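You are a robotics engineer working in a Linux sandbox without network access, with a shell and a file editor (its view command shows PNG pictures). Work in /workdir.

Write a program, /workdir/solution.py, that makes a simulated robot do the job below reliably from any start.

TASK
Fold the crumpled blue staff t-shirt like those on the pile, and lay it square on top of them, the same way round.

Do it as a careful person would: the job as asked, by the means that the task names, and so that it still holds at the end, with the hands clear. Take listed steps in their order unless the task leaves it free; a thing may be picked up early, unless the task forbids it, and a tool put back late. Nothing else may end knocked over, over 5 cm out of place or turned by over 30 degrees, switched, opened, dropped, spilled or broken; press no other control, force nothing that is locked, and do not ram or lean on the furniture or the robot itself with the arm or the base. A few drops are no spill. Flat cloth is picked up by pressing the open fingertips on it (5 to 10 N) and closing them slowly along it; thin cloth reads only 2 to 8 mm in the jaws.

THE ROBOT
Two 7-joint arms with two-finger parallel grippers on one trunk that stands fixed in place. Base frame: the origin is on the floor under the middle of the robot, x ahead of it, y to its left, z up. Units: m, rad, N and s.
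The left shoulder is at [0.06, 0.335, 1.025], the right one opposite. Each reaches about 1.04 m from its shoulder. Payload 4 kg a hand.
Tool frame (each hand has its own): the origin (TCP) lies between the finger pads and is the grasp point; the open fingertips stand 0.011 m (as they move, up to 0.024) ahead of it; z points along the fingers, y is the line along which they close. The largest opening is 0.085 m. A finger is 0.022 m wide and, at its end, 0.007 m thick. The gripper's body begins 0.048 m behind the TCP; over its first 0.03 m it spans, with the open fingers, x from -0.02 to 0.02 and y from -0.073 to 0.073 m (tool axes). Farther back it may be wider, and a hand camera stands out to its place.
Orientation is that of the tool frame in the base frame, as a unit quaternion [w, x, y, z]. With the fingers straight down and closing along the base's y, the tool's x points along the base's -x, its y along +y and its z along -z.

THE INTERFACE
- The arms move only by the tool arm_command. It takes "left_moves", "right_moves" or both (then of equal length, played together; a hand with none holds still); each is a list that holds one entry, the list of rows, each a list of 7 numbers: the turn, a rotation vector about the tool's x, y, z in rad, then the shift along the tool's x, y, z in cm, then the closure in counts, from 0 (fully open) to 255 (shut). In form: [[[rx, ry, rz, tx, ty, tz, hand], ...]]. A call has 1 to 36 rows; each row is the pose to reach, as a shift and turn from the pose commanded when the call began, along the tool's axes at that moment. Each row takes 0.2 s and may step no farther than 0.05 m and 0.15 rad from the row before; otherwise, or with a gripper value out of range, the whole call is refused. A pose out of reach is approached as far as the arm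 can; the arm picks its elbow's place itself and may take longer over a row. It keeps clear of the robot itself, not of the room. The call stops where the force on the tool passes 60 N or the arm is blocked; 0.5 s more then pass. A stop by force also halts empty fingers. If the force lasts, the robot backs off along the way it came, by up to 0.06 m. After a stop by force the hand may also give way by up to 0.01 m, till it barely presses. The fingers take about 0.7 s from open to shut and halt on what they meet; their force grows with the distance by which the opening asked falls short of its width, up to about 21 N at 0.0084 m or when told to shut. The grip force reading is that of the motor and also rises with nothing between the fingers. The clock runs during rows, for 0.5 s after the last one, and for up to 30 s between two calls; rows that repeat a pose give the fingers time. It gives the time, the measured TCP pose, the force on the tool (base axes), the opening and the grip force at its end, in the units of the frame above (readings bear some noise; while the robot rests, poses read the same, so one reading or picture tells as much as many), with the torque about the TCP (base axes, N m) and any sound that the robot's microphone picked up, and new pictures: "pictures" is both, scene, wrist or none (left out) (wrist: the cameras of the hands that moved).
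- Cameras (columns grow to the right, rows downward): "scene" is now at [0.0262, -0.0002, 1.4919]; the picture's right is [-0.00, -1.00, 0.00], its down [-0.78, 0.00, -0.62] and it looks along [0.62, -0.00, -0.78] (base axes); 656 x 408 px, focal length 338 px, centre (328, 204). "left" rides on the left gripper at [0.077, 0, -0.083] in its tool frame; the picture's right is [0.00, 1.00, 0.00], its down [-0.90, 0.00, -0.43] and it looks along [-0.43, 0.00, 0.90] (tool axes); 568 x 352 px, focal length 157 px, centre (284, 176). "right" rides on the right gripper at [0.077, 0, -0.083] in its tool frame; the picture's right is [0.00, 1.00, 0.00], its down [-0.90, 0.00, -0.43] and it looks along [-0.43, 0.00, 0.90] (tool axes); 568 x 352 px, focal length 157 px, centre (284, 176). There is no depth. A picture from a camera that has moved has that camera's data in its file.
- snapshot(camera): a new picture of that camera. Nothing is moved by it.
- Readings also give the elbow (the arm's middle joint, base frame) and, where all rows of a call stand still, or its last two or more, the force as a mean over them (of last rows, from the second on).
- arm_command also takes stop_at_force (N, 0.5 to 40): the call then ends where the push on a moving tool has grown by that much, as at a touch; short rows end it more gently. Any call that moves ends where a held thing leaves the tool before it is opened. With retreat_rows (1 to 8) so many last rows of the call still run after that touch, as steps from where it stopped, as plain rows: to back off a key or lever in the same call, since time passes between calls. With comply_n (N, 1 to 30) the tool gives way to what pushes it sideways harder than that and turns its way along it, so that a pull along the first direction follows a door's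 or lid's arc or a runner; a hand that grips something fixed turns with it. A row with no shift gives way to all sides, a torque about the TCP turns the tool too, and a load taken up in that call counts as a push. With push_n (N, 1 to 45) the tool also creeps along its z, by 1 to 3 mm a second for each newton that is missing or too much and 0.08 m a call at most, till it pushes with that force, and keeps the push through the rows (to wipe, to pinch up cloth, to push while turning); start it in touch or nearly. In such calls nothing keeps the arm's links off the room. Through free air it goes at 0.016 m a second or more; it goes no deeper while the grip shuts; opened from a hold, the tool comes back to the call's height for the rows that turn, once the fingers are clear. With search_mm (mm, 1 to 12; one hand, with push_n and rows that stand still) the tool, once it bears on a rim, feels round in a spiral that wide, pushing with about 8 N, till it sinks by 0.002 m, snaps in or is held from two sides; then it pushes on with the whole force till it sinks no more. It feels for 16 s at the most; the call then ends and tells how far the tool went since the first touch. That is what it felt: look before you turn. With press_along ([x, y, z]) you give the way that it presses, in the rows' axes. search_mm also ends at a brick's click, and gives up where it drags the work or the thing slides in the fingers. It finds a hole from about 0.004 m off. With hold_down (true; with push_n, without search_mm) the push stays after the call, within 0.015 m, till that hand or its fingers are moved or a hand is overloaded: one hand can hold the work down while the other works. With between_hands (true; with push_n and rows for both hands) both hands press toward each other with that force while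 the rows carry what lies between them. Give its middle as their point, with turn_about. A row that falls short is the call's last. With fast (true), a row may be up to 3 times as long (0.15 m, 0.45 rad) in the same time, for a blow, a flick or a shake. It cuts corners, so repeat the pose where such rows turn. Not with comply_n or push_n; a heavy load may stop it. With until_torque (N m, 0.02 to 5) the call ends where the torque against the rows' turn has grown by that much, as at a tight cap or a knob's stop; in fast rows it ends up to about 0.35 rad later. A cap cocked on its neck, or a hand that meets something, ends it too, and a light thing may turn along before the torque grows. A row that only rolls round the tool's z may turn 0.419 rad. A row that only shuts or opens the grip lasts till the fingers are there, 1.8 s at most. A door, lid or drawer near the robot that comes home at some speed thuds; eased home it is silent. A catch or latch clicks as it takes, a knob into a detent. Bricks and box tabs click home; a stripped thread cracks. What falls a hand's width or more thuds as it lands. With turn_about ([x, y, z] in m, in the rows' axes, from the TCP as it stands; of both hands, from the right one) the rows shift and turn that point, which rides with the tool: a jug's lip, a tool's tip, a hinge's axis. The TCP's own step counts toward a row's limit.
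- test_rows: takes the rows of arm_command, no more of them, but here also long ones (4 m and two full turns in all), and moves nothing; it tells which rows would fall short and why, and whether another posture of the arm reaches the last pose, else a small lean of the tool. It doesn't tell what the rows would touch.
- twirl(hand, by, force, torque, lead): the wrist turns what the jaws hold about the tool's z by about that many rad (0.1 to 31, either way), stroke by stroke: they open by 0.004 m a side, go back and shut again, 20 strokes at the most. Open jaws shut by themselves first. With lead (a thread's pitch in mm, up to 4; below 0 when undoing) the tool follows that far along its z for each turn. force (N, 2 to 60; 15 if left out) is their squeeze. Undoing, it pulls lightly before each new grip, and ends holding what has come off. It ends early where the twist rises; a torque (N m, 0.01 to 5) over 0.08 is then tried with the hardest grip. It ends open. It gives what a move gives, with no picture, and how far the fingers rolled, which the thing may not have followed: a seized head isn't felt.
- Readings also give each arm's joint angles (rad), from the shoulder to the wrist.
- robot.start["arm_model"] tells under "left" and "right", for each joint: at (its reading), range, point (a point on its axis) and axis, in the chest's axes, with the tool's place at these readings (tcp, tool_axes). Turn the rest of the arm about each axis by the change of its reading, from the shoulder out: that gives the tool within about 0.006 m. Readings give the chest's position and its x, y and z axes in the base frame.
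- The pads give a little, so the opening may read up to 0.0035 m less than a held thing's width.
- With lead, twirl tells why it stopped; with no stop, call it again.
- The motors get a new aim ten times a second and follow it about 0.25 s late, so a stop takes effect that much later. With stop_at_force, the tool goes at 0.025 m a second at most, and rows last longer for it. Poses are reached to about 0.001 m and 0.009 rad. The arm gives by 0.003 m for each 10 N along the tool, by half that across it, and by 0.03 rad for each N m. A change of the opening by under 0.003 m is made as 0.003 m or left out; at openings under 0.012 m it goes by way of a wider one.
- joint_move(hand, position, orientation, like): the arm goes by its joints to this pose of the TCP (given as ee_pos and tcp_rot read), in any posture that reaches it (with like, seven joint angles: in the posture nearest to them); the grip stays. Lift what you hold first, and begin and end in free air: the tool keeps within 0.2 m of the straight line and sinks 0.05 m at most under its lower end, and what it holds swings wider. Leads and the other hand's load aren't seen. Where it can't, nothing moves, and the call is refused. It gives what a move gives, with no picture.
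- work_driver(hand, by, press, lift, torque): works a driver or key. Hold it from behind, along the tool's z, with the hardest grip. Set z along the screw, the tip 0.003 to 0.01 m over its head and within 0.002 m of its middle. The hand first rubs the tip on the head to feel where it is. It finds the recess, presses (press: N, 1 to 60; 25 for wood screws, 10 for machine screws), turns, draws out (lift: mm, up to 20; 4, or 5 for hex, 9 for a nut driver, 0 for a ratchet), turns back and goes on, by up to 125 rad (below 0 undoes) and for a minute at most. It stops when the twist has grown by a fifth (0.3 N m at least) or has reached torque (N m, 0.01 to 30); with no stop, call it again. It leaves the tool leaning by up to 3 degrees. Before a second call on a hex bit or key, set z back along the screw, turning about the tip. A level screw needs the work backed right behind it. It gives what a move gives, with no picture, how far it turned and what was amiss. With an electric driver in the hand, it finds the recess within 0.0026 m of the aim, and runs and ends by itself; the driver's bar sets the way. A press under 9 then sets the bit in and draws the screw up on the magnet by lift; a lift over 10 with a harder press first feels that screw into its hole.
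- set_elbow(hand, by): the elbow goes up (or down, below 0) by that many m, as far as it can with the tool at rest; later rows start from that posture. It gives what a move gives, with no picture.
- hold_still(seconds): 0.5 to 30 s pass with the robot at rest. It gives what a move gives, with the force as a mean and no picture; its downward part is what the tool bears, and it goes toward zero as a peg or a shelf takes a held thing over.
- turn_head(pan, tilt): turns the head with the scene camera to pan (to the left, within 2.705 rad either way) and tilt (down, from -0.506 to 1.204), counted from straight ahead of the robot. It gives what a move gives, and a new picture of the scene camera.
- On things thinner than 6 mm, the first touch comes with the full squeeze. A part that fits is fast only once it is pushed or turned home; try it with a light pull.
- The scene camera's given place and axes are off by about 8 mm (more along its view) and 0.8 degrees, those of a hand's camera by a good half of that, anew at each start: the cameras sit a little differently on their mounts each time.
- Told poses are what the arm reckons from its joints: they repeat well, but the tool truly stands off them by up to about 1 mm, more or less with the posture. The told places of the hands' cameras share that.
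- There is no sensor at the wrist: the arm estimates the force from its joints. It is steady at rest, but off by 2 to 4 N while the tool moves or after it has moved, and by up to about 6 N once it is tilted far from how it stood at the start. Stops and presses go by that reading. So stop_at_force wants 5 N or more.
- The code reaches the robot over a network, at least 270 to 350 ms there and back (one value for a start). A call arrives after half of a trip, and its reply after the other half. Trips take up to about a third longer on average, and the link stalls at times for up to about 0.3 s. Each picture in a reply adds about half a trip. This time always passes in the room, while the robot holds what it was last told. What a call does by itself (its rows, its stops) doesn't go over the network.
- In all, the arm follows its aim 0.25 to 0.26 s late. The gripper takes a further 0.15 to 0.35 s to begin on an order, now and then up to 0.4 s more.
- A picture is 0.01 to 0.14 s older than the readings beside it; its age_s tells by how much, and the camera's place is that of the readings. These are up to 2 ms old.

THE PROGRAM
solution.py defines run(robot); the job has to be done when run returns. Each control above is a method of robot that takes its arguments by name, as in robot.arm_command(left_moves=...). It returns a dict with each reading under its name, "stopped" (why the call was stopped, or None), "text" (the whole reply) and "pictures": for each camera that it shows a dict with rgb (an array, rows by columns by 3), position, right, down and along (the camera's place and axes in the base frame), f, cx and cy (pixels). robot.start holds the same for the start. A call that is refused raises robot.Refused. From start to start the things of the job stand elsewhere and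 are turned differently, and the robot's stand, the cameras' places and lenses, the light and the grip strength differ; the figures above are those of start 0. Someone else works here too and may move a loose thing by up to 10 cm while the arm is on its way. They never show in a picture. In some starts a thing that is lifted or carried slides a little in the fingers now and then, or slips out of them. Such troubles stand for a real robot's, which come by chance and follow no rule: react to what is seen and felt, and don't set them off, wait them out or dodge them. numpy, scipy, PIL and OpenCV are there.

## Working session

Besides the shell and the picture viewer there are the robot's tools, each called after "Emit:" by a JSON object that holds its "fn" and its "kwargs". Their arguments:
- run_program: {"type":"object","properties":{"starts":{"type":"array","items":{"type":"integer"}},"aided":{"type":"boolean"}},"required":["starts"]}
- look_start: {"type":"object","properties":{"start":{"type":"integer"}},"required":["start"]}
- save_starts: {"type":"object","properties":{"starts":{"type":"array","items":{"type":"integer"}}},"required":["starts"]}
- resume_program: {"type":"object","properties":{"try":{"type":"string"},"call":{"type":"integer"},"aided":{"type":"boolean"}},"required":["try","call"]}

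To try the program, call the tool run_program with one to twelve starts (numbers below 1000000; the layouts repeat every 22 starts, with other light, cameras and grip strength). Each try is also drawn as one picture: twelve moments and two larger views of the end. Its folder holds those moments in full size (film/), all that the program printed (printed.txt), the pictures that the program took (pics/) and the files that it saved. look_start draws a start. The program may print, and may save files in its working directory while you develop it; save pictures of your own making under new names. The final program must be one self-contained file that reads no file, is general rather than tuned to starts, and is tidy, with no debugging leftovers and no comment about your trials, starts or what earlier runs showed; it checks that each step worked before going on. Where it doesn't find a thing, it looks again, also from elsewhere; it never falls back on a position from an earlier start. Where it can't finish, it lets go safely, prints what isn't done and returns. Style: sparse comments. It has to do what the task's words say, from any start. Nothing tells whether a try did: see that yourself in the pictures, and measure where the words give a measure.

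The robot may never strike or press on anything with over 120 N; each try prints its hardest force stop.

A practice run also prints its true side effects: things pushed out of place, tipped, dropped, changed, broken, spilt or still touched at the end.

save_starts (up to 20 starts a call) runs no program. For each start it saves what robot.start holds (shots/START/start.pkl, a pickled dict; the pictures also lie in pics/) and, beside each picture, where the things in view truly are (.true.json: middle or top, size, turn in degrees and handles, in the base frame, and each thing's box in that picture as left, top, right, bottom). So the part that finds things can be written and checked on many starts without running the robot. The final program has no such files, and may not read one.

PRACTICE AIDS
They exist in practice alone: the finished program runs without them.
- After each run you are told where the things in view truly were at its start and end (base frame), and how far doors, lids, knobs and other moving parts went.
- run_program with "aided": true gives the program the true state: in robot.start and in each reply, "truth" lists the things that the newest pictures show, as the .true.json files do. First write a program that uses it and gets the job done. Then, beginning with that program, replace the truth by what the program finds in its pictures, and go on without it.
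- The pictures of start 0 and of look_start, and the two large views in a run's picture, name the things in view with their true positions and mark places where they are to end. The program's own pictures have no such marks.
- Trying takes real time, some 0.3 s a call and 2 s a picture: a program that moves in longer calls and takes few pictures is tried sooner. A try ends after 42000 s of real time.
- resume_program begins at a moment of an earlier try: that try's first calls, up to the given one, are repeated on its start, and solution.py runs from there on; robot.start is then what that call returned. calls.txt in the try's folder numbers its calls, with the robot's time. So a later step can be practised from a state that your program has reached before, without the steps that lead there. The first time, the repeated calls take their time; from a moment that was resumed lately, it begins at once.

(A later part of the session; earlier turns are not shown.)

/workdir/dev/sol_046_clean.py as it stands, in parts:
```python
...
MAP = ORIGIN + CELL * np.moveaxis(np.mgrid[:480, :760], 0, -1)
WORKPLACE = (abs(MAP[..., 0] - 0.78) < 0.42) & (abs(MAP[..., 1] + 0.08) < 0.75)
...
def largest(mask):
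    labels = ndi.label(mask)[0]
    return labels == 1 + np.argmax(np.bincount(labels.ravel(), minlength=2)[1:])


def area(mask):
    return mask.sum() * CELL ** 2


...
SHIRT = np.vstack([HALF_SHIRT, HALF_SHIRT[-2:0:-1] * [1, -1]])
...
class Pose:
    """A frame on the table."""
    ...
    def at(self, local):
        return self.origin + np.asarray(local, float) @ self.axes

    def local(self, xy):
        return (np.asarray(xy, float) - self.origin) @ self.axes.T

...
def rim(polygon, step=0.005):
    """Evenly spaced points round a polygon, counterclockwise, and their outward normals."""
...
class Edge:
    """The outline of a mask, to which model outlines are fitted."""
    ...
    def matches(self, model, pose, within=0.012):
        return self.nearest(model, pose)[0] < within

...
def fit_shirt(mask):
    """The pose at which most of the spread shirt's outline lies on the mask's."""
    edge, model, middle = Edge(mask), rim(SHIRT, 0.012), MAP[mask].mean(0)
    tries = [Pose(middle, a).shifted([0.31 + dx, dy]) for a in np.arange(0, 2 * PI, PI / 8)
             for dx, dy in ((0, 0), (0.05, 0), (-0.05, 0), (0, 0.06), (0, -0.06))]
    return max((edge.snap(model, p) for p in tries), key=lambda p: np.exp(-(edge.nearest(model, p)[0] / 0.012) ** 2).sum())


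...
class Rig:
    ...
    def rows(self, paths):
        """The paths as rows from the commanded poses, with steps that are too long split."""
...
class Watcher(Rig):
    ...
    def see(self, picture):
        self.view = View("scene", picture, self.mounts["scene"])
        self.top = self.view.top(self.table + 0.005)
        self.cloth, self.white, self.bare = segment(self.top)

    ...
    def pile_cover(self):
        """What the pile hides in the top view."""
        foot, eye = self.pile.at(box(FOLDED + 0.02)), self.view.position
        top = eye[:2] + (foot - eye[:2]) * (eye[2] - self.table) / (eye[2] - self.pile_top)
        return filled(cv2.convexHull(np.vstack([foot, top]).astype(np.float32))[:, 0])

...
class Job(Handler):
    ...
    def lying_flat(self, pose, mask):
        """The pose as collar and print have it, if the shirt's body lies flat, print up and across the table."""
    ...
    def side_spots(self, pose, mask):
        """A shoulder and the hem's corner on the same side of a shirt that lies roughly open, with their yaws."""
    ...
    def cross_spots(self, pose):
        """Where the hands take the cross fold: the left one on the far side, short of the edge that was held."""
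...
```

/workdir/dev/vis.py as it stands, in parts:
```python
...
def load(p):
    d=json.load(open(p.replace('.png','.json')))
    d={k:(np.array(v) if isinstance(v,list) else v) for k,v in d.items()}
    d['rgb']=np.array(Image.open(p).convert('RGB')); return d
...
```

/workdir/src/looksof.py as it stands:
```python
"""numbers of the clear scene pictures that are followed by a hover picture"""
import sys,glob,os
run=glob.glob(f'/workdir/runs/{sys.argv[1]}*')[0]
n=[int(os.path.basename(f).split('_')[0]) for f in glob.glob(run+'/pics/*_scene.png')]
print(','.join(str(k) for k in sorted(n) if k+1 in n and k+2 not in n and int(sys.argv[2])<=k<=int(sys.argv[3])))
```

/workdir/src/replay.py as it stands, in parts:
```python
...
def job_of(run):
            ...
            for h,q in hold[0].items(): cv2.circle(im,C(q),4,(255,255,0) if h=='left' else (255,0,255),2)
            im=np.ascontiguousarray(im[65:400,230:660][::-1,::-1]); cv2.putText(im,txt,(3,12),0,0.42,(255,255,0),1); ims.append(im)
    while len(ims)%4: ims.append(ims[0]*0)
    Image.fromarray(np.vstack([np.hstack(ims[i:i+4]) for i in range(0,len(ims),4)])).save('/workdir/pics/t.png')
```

View /workdir/pics/t.png

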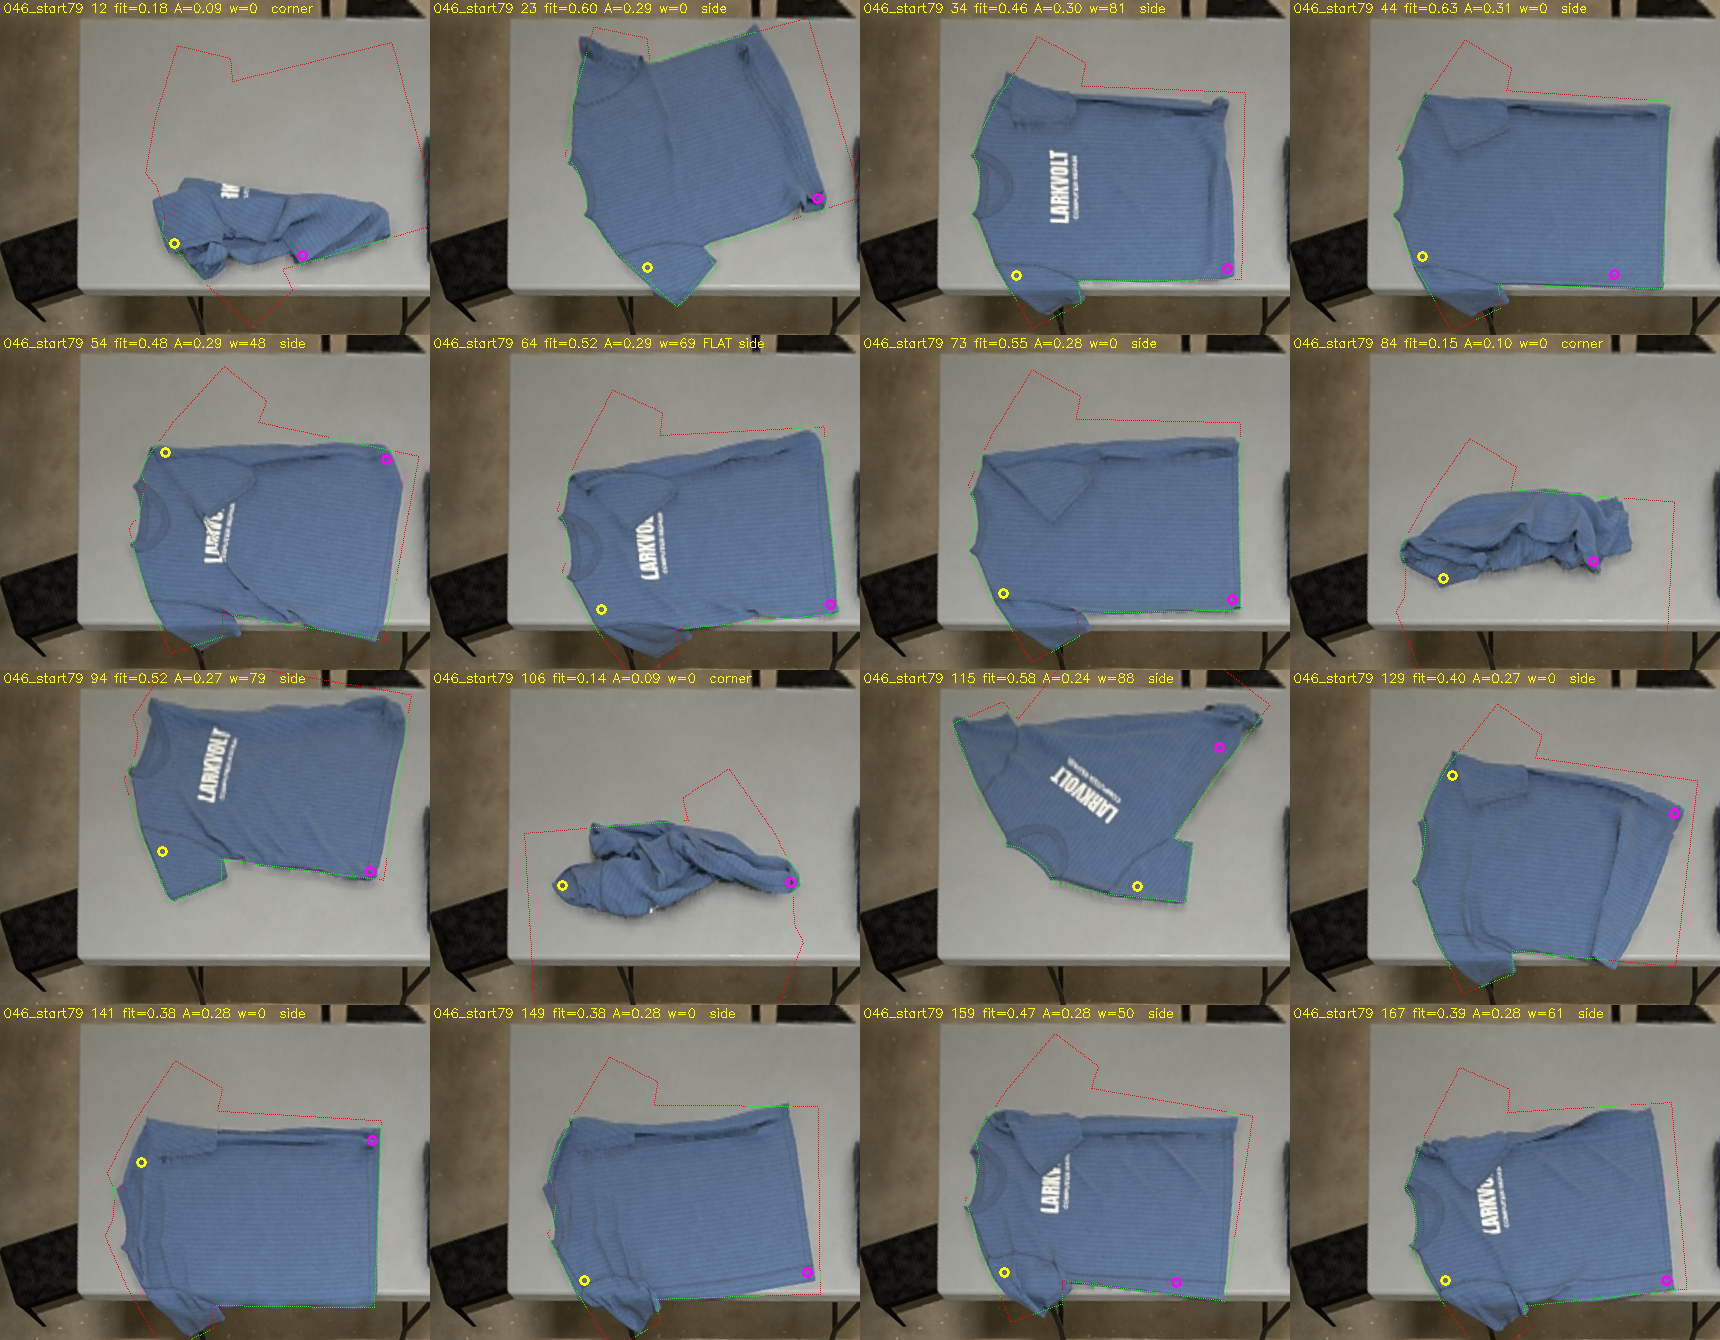

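```bash
cd /workdir/src; sed -i 's/while len(ims)%4: ims.append(ims\[0\]\*0)/ims=[cv2.resize(i,None,fx=0.72,fy=0.72,interpolation=cv2.INTER_AREA) for i in ims]\n    while len(ims)%6: ims.append(ims[0]*0)/; s/ims\[i:i+4\]) for i in range(0,len(ims),4)/ims[i:i+6]) for i in range(0,len(ims),6)/; s/cv2.putText(im,txt,(3,12),0,0.42/cv2.putText(im,txt[9:],(3,16),0,0.58/' replay.py; python3 replay.py 046_start79:$(python3 looksof.py 046_start79 170 999) > /dev/null; cp ../pics/t.png ../pics/t1.png;  python3 replay.py 046_start80:$(python3 looksof.py 046_start80 425 720) >/dev/null
```

```text
(no output)
```

View /workdir/pics/t1.png

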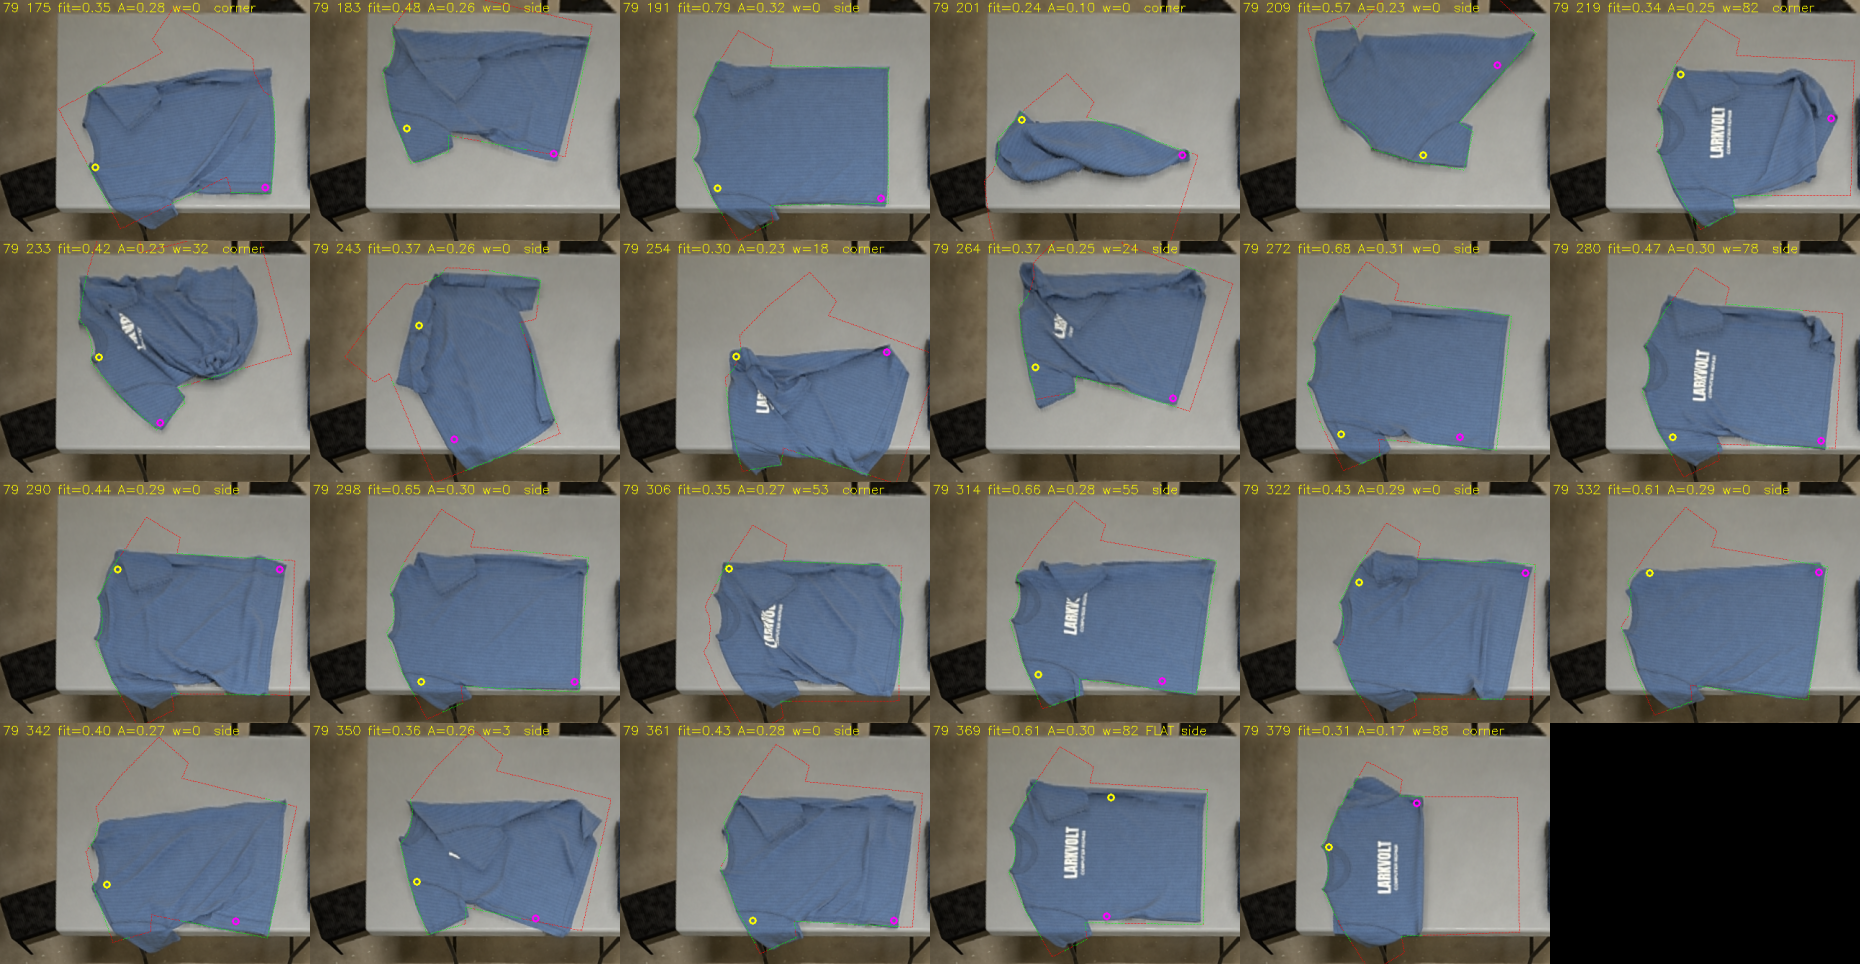

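View /workdir/pics/t.png

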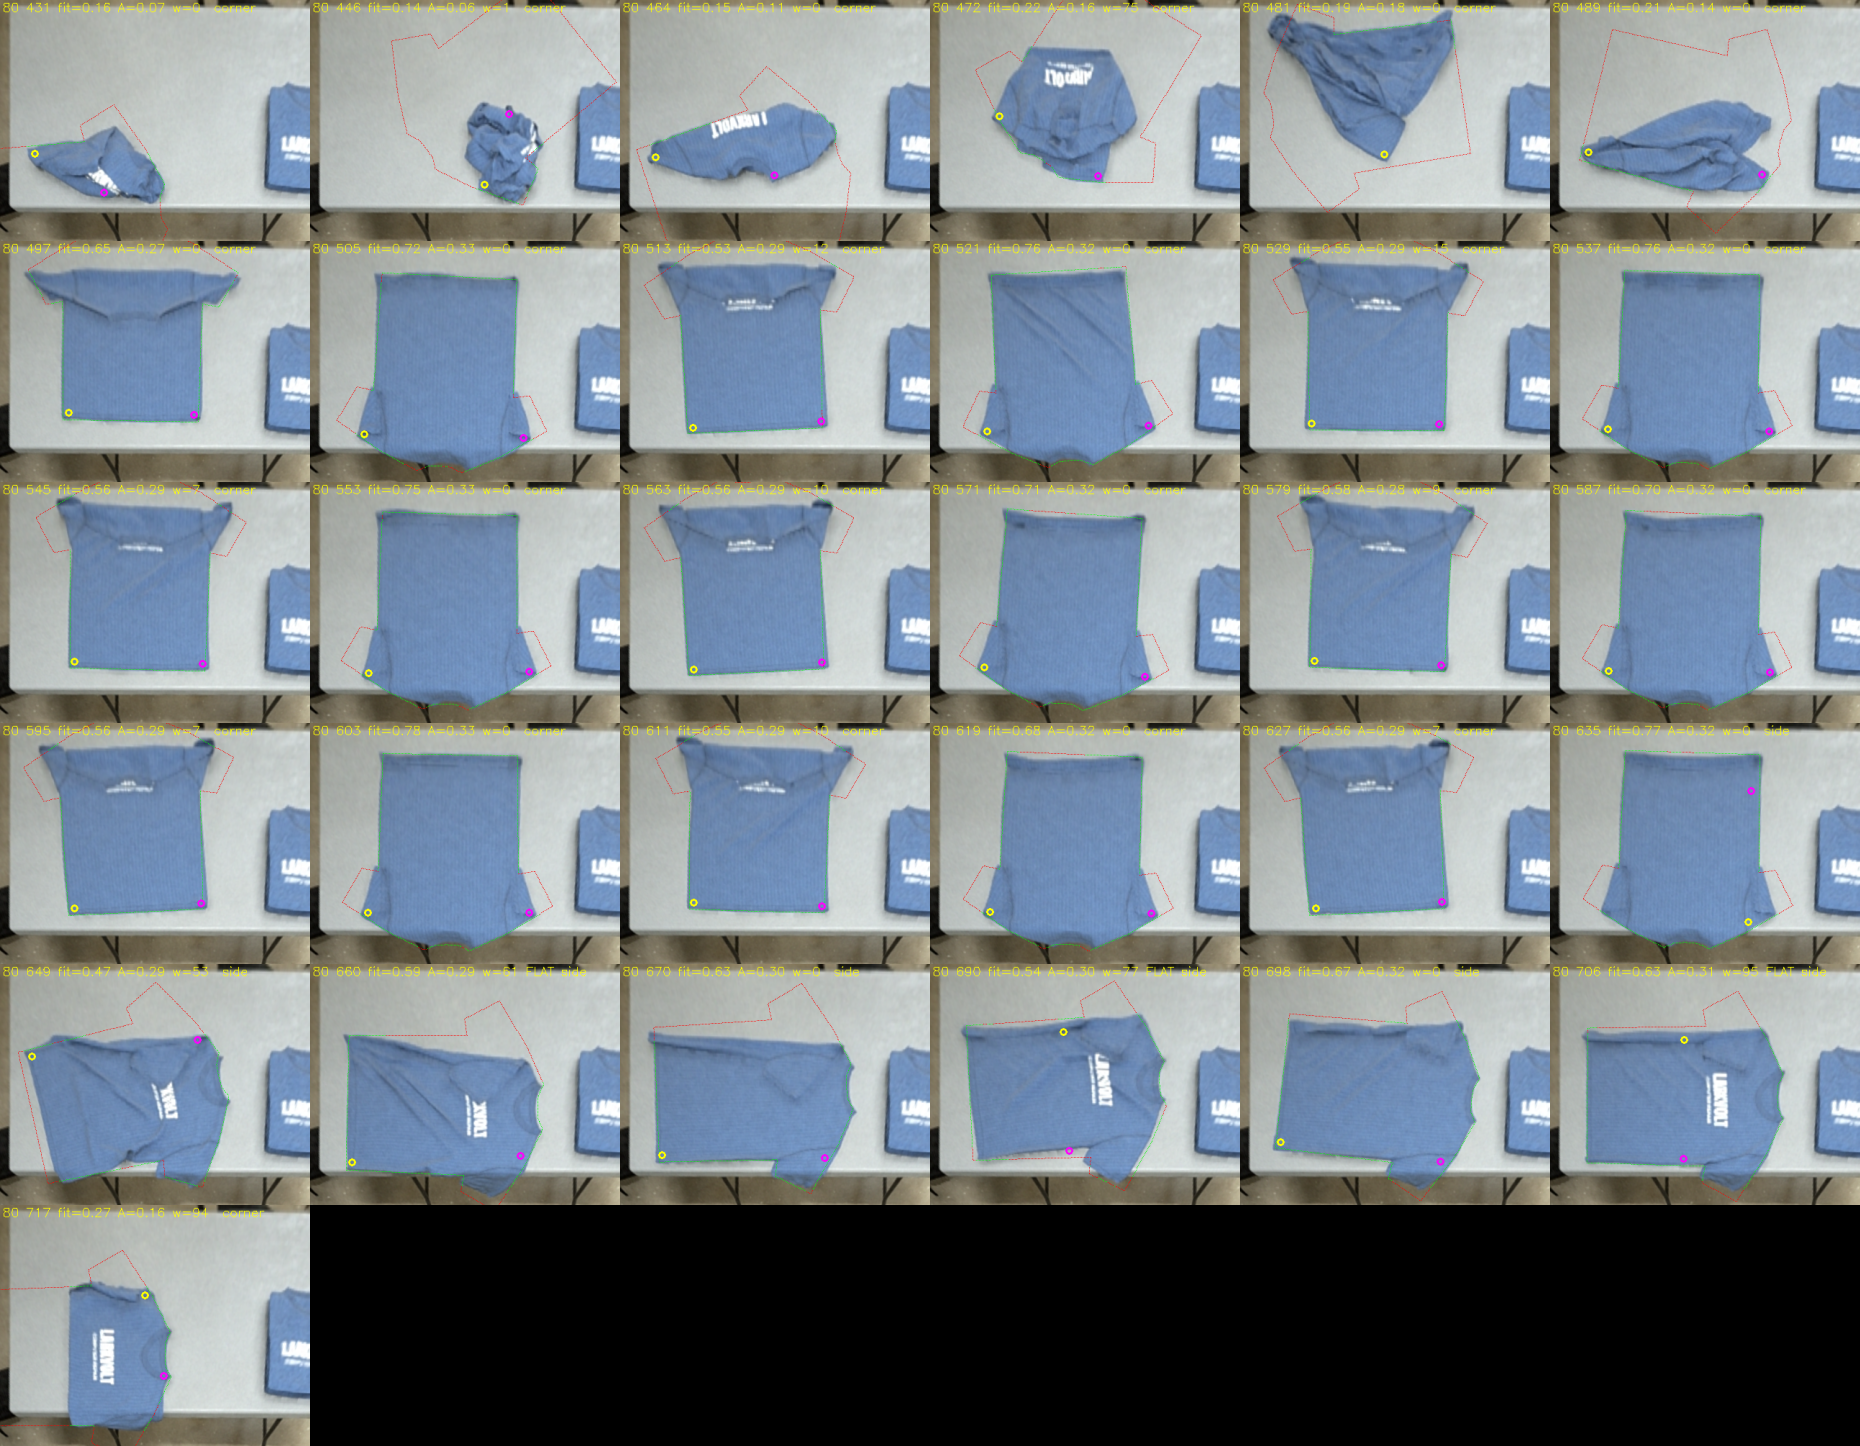

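```bash
cd /workdir/src; nproc; cat > t_data.py <<'E'
from replay import *
from multiprocessing import Pool
import subprocess
def one(a):
    run,n=a; j=job_of(run); j.see(load(f'{run}/pics/{n:03d}_scene.png'))
    m=largest(j.cloth&WORKPLACE&~j.pile_cover())
    if area(m)<0.01: return None
    pose=fit_shirt(m); e=Edge(m); fit=e.matches(rim(SHIRT),pose,0.016).mean()
    side=j.side_spots(pose,m) if area(m)>0.2 else None
    flat=j.lying_flat(pose,m)
    return dict(run=run,n=n,pose=(pose.origin,pose.angle),fit=fit,area=area(m),w=area(j.white&m),side=side and side[0],flat=bool(flat),cross=bool(flat and j.cross_spots(flat)),mask=np.packbits(m),white=np.packbits(j.white))
if __name__=='__main__':
    jobs=[]
    for run in sorted(glob.glob('/workdir/runs/04[26]_*')):
        if run.endswith('50'): continue
        ns=sorted(int(os.path.basename(f).split('_')[0]) for f in glob.glob(run+'/pics/*_scene.png'))
        jobs+=[(run,k) for k in ns if k+1 in ns and k+2 not in ns and k>5 and not (run.endswith('2_start48') and k>160)]
    cv2.setNumThreads(1)
    D=[d for d in Pool(os.cpu_count()).map(one,jobs) if d]
    pickle.dump(D,open('data.pkl','wb'))
E
time python3 t_data.py; cat > t_an.py <<'E'
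from replay import *
D=pickle.load(open('data.pkl','rb')); rows=[]
for a,b in zip(D,D[1:]):
    if a['run']!=b['run'] or not a['side'] or a['cross']: continue
    p,q=Pose(*a['pose']),Pose(*b['pose']); loc=sorted(p.local(list(a['side'].values())).tolist(),reverse=True)
    far=np.mean([s[0] for s in a['side'].values()])>p.at([-0.34,0])[0]+0.1
    m=np.unpackbits(b['mask']).reshape(MAP.shape[:2])>0
    s=np.sign(q.angle); nearx=[MAP[m&(abs(MAP[...,1]-q.at([d,0.237*s])[1])<0.01)][:,0].min(initial=9) for d in (-0.38,-0.6)]
    rows.append((far,round(abs(loc[0][1]),2),f"{a['run'][-11:]} {a['n']:3d} fit {a['fit']:.2f} {'U' if a['w']>0.001 else 'D'} {'far ' if far else 'near'} up {loc[0][0]:.2f},{abs(loc[0][1]):.2f} low {loc[1][0]:.2f},{abs(loc[1][1]):.2f} -> {b['n']:3d} A {b['area']:.2f} fit {b['fit']:.2f} {'U' if b['w']>0.001 else 'D'} mid {q.at([-.345,0])[0]:.3f} edge {nearx[0]:.3f},{nearx[1]:.3f} {np.degrees(q.angle):4.0f} {'flat' if b['flat'] else ''} {'cross' if b['cross'] else ''}"))
for r in sorted(rows): print(r[2].replace('start','').replace('0.','.'))
E
python3 t_an.py
```

```text
2
046_79 243 fit .37 D near up -.15,.09 low -.57,.12 -> 254 A .23 fit .30 U mid .685 edge .448,.410   71  
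046_40 297 fit .49 U near up -.16,.15 low -.56,.21 -> 305 A .26 fit .37 D mid .733 edge .495,.667  -89  
046_80 398 fit .46 D near up -.09,.15 low -.63,.21 -> 406 A .28 fit .43 U mid .754 edge .542,.525  -92 flat cross
046_79 167 fit .39 U near up -.08,.16 low -.63,.21 -> 175 A .28 fit .35 D mid .766 edge .528,.417  -63  
042_54 127 fit .53 D near up -.09,.17 low -.66,.04 -> 131 A .25 fit .71 D mid .729 edge .755,.492   89  
046_79 342 fit .40 D near up -.10,.17 low -.56,.20 -> 350 A .26 fit .36 D mid .779 edge .532,.458   77  
046_80 660 fit .59 U near up -.07,.17 low -.66,.21 -> 670 A .30 fit .63 D mid .759 edge .518,.510  -88  
042_54  28 fit .46 U near up -.08,.18 low -.60,.21 ->  33 A .29 fit .25 D mid .961 edge .805,.963 -133  
046_79  44 fit .63 D near up -.08,.18 low -.56,.20 ->  54 A .29 fit .48 U mid .727 edge .483,.445   79  
046_79  64 fit .52 U near up -.09,.18 low -.66,.21 ->  73 A .28 fit .55 D mid .745 edge .500,.508   90  
046_79 191 fit .79 D near up -.09,.18 low -.65,.22 -> 201 A .10 fit .24 D mid .538 edge .605,.588   72  
046_80  34 fit .75 U near up -.08,.18 low -.55,.21 ->  44 A .30 fit .45 D mid .732 edge .520,.450   84  
046_80  64 fit .58 D near up -.08,.18 low -.66,.21 ->  77 A .31 fit .72 U mid .785 edge .557,.568   97 flat cross
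042_48 135 fit .62 D near up -.09,.19 low -.63,.20 -> 139 A .49 fit .25 D mid .830 edge .495,.492   -1  
046_40  38 fit .59 U near up -.08,.19 low -.67,.21 ->  48 A .32 fit .67 D mid .747 edge .508,.497   87  
046_41  34 fit .54 U near up -.08,.19 low -.59,.20 ->  44 A .30 fit .56 D mid .740 edge .500,.502   90  
046_79  73 fit .55 D near up -.09,.19 low -.66,.21 ->  84 A .10 fit .15 D mid .566 edge .635,.657   87  
046_79 149 fit .38 D near up -.09,.19 low -.65,.18 -> 159 A .28 fit .47 U mid .739 edge .492,.468   81  
046_79 350 fit .36 D near up -.08,.19 low -.52,.23 -> 361 A .28 fit .43 D mid .748 edge .508,.490   86  
042_54  98 fit .40 D near up -.10,.20 low -.55,.20 -> 102 A .78 fit .31 U mid .844 edge .420,.400  -35  
042_54 139 fit .69 D near up -.10,.20 low -.66,.21 -> 143 A .25 fit .68 D mid .725 edge .755,.492   90  
046_40 150 fit .62 U near up -.09,.20 low -.54,.21 -> 161 A .30 fit .59 D mid .737 edge .490,.485  -86  
046_41  44 fit .56 D near up -.08,.20 low -.65,.20 ->  59 A .31 fit .62 U mid .761 edge .542,.508   86 flat cross
046_80 371 fit .55 U near up -.09,.20 low -.51,.23 -> 382 A .27 fit .44 D mid .752 edge .520,.522  -90  
042_54 135 fit .72 D near up -.11,.21 low -.66,.21 -> 139 A .25 fit .69 D mid .726 edge .750,.492   90  
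046_80 200 fit .90 U near up -.09,.21 low -.66,.21 -> 210 A .31 fit .67 D mid .746 edge .505,.500  -88  
046_80 390 fit .47 U near up -.11,.21 low -.57,.21 -> 398 A .30 fit .46 D mid .711 edge .525,.515  -97  
046_80 635 fit .77 D near up -.10,.21 low -.55,.21 -> 649 A .29 fit .47 U mid .738 edge .510,.443  -77  
046_80 698 fit .67 D near up -.11,.22 low -.66,.21 -> 706 A .31 fit .63 U mid .741 edge .500,.508  -90 flat cross
042_54 131 fit .71 D near up -.12,.23 low -.66,.21 -> 135 A .25 fit .72 D mid .731 edge .750,.492   89  
046_40 305 fit .37 D near up -.11,.23 low -.57,.21 -> 313 A .27 fit .43 U mid .754 edge .512,.540  -89  
046_40 321 fit .76 D near up -.11,.23 low -.57,.20 -> 332 A .17 fit .26 D mid .772 edge .565,.528  -78  
046_74  23 fit .47 D near up -.14,.23 low -.66,.21 ->  34 A .30 fit .58 U mid .744 edge .500,.510   89 flat cross
046_79  34 fit .46 U near up -.12,.23 low -.64,.21 ->  44 A .31 fit .63 D mid .726 edge .488,.478   87  
046_79 209 fit .57 D near up -.10,.23 low -.51,.21 -> 219 A .25 fit .34 U mid .761 edge .525,.700   89  
046_79 280 fit .47 U near up -.11,.23 low -.63,.21 -> 290 A .29 fit .44 D mid .704 edge .500,.460   88  
046_80  23 fit .57 D near up -.12,.23 low -.67,.21 ->  34 A .32 fit .75 U mid .727 edge .488,.478   88 flat 
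046_80 210 fit .67 D near up -.10,.23 low -.67,.21 -> 221 A .32 fit .65 U mid .751 edge .512,.518  -91 flat cross
046_80 382 fit .44 D near up -.11,.23 low -.62,.21 -> 390 A .30 fit .47 U mid .745 edge .568,.557  -93  
042_52  18 fit .62 D near up -.13,.24 low -.66,.21 ->  23 A .31 fit .24 D mid .762 edge .518,.492   82  
046_40 161 fit .59 D near up -.12,.24 low -.55,.20 -> 171 A .32 fit .66 U mid .756 edge .515,.495  -85 flat cross
046_40 313 fit .43 U near up -.12,.24 low -.60,.19 -> 321 A .32 fit .76 D mid .727 edge .490,.470  -85  
046_79  94 fit .52 U near up -.12,.24 low -.64,.22 -> 106 A .09 fit .14 D mid .576 edge .605,.613  -87  
046_79 159 fit .47 U near up -.12,.24 low -.55,.21 -> 167 A .28 fit .39 U mid .694 edge .458,.480   95  
046_79 272 fit .68 D near up -.14,.24 low -.55,.20 -> 280 A .30 fit .47 U mid .733 edge .505,.480   87  
046_79 298 fit .65 D near up -.13,.24 low -.66,.20 -> 306 A .27 fit .35 U mid .679 edge .500,.458   89  
046_80 670 fit .63 D near up -.11,.24 low -.67,.21 -> 690 A .30 fit .64 U mid .788 edge .552,.528  -87 flat cross
042_44  19 fit .52 D near up -.11,.25 low -.61,.19 ->  24 A .70 fit .36 U mid .960 edge .475,.635  -90  
042_48  19 fit .56 D near up -.12,.25 low -.53,.21 ->  24 A .58 fit .28 D mid .959 edge .473,.502   91  
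042_48 108 fit .52 U near up -.12,.25 low -.56,.20 -> 115 A .68 fit .29 D mid .865 edge .488,.488  180  
042_48 119 fit .54 D near up -.12,.25 low -.64,.20 -> 123 A .50 fit .36 U mid .960 edge .565,.715  -91  
042_54  18 fit .66 D near up -.12,.25 low -.57,.22 ->  23 A .47 fit .33 D mid .959 edge .552,.637   91  
042_54  79 fit .42 D near up -.12,.25 low -.55,.21 ->  83 A .66 fit .38 U mid .865 edge .388,.388  180  
042_54 114 fit .62 D near up -.14,.25 low -.66,.21 -> 118 A .29 fit .32 D mid 1.077 edge .887,.975 -116  
042_61  18 fit .66 D near up -.11,.25 low -.65,.20 ->  23 A .75 fit .36 U mid .960 edge .478,.603  -90  
046_40  27 fit .52 D near up -.11,.25 low -.64,.21 ->  38 A .31 fit .59 U mid .748 edge .510,.518   91  
046_40  48 fit .67 D near up -.12,.25 low -.67,.21 ->  58 A .32 fit .68 U mid .753 edge .512,.508   88 flat cross
046_41  23 fit .65 D near up -.12,.25 low -.56,.22 ->  34 A .30 fit .54 U mid .742 edge .502,.528   92  
046_79  23 fit .60 D near up -.12,.25 low -.57,.21 ->  34 A .30 fit .46 U mid .739 edge .497,.500   89  
046_79 115 fit .58 U near up -.12,.25 low -.52,.20 -> 129 A .27 fit .40 D mid .729 edge .485,.570   83  
046_79 183 fit .48 D near up -.12,.25 low -.64,.23 -> 191 A .32 fit .79 D mid .728 edge .492,.485   90  
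046_79 314 fit .66 U near up -.13,.25 low -.56,.21 -> 322 A .29 fit .43 D mid .687 edge .465,.473   89  
046_79 361 fit .43 D near up -.13,.25 low -.61,.22 -> 369 A .30 fit .63 U mid .758 edge .515,.512   88 flat cross
46_116  27 fit .45 D near up -.12,.25 low -.64,.22 ->  40 A .32 fit .79 U mid .732 edge .502,.475   85 flat cross
042_44  52 fit .72 D near up -.12,.26 low -.63,.21 ->  56 A .54 fit .31 D mid .865 edge .465,.465  180  
042_48 127 fit .66 U near up -.13,.26 low -.55,.20 -> 131 A .67 fit .35 D mid .855 edge .550,.463  -27  
042_54 106 fit .39 U near up -.14,.26 low -.62,.21 -> 110 A .44 fit .29 D mid .779 edge .525,.430  -41  
046_40 289 fit .62 D near up -.11,.26 low -.55,.19 -> 297 A .28 fit .49 U mid .725 edge .490,.475  -88  
046_79 264 fit .37 U near up -.12,.26 low -.61,.21 -> 272 A .31 fit .68 D mid .743 edge .512,.480   84  
046_79 141 fit .38 D far  up -.08,.11 low -.66,.18 -> 149 A .28 fit .38 D mid .706 edge .465,.497   91  
046_79 332 fit .61 D far  up -.07,.12 low -.65,.21 -> 342 A .27 fit .40 D mid .753 edge .495,.473   77  
046_79  54 fit .48 U far  up -.05,.13 low -.60,.21 ->  64 A .29 fit .52 U mid .711 edge .470,.490   94 flat 
046_80 649 fit .47 U far  up -.06,.14 low -.64,.21 -> 660 A .29 fit .59 U mid .710 edge .465,.483  -91 flat 
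046_80  44 fit .45 D far  up -.07,.15 low -.66,.21 ->  64 A .29 fit .58 D mid .721 edge .478,.490   91  
046_79 322 fit .43 D far  up -.07,.16 low -.65,.20 -> 332 A .29 fit .61 D mid .723 edge .480,.450   81  
046_79 129 fit .40 D far  up -.07,.17 low -.63,.15 -> 141 A .28 fit .38 D mid .688 edge .448,.443   88  
046_79 290 fit .44 D far  up -.07,.18 low -.63,.20 -> 298 A .30 fit .65 D mid .727 edge .480,.480   86  
real	0m23.829s
user	0m45.157s
sys	0m0.914s
```

```bash
cd /workdir/src; F=0.8 python3 t_rel.py 046_start40 046_start80 | tr '\n' ';'
```

```text
046_start40 077_left 14 16 16 18 22 28 0.4;046_start40 189_left 16 16 18 18 22 26 0.4;046_start40 211_right 8 20 30 38 46 50 0.4;046_start40 243_right 6 16 26 30 36 38 0.3;046_start40 359_left 14 16 16 18 20 28 0.3;046_start40 380_right 8 20 24 30 38 40 0.3;046_start80 094_left 10 12 12 14 16 18 0.3;046_start80 109_left 12 14 18 24 30 32 0.3;046_start80 130_right 8 18 28 34 44 46 0.3;046_start80 163_right 8 16 24 28 36 38 0.3;046_start80 242_left 10 12 12 12 14 16 0.3;046_start80 263_right 6 20 30 38 46 48 0.3;046_start80 295_right 6 18 26 30 38 40 0.3;046_start80 724_left 10 12 12 12 16 20 0.3;046_start80 750_right 14 18 22 30 36 42 0.3;046_start80 781_right 12 18 20 22 28 32 0.3;
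```

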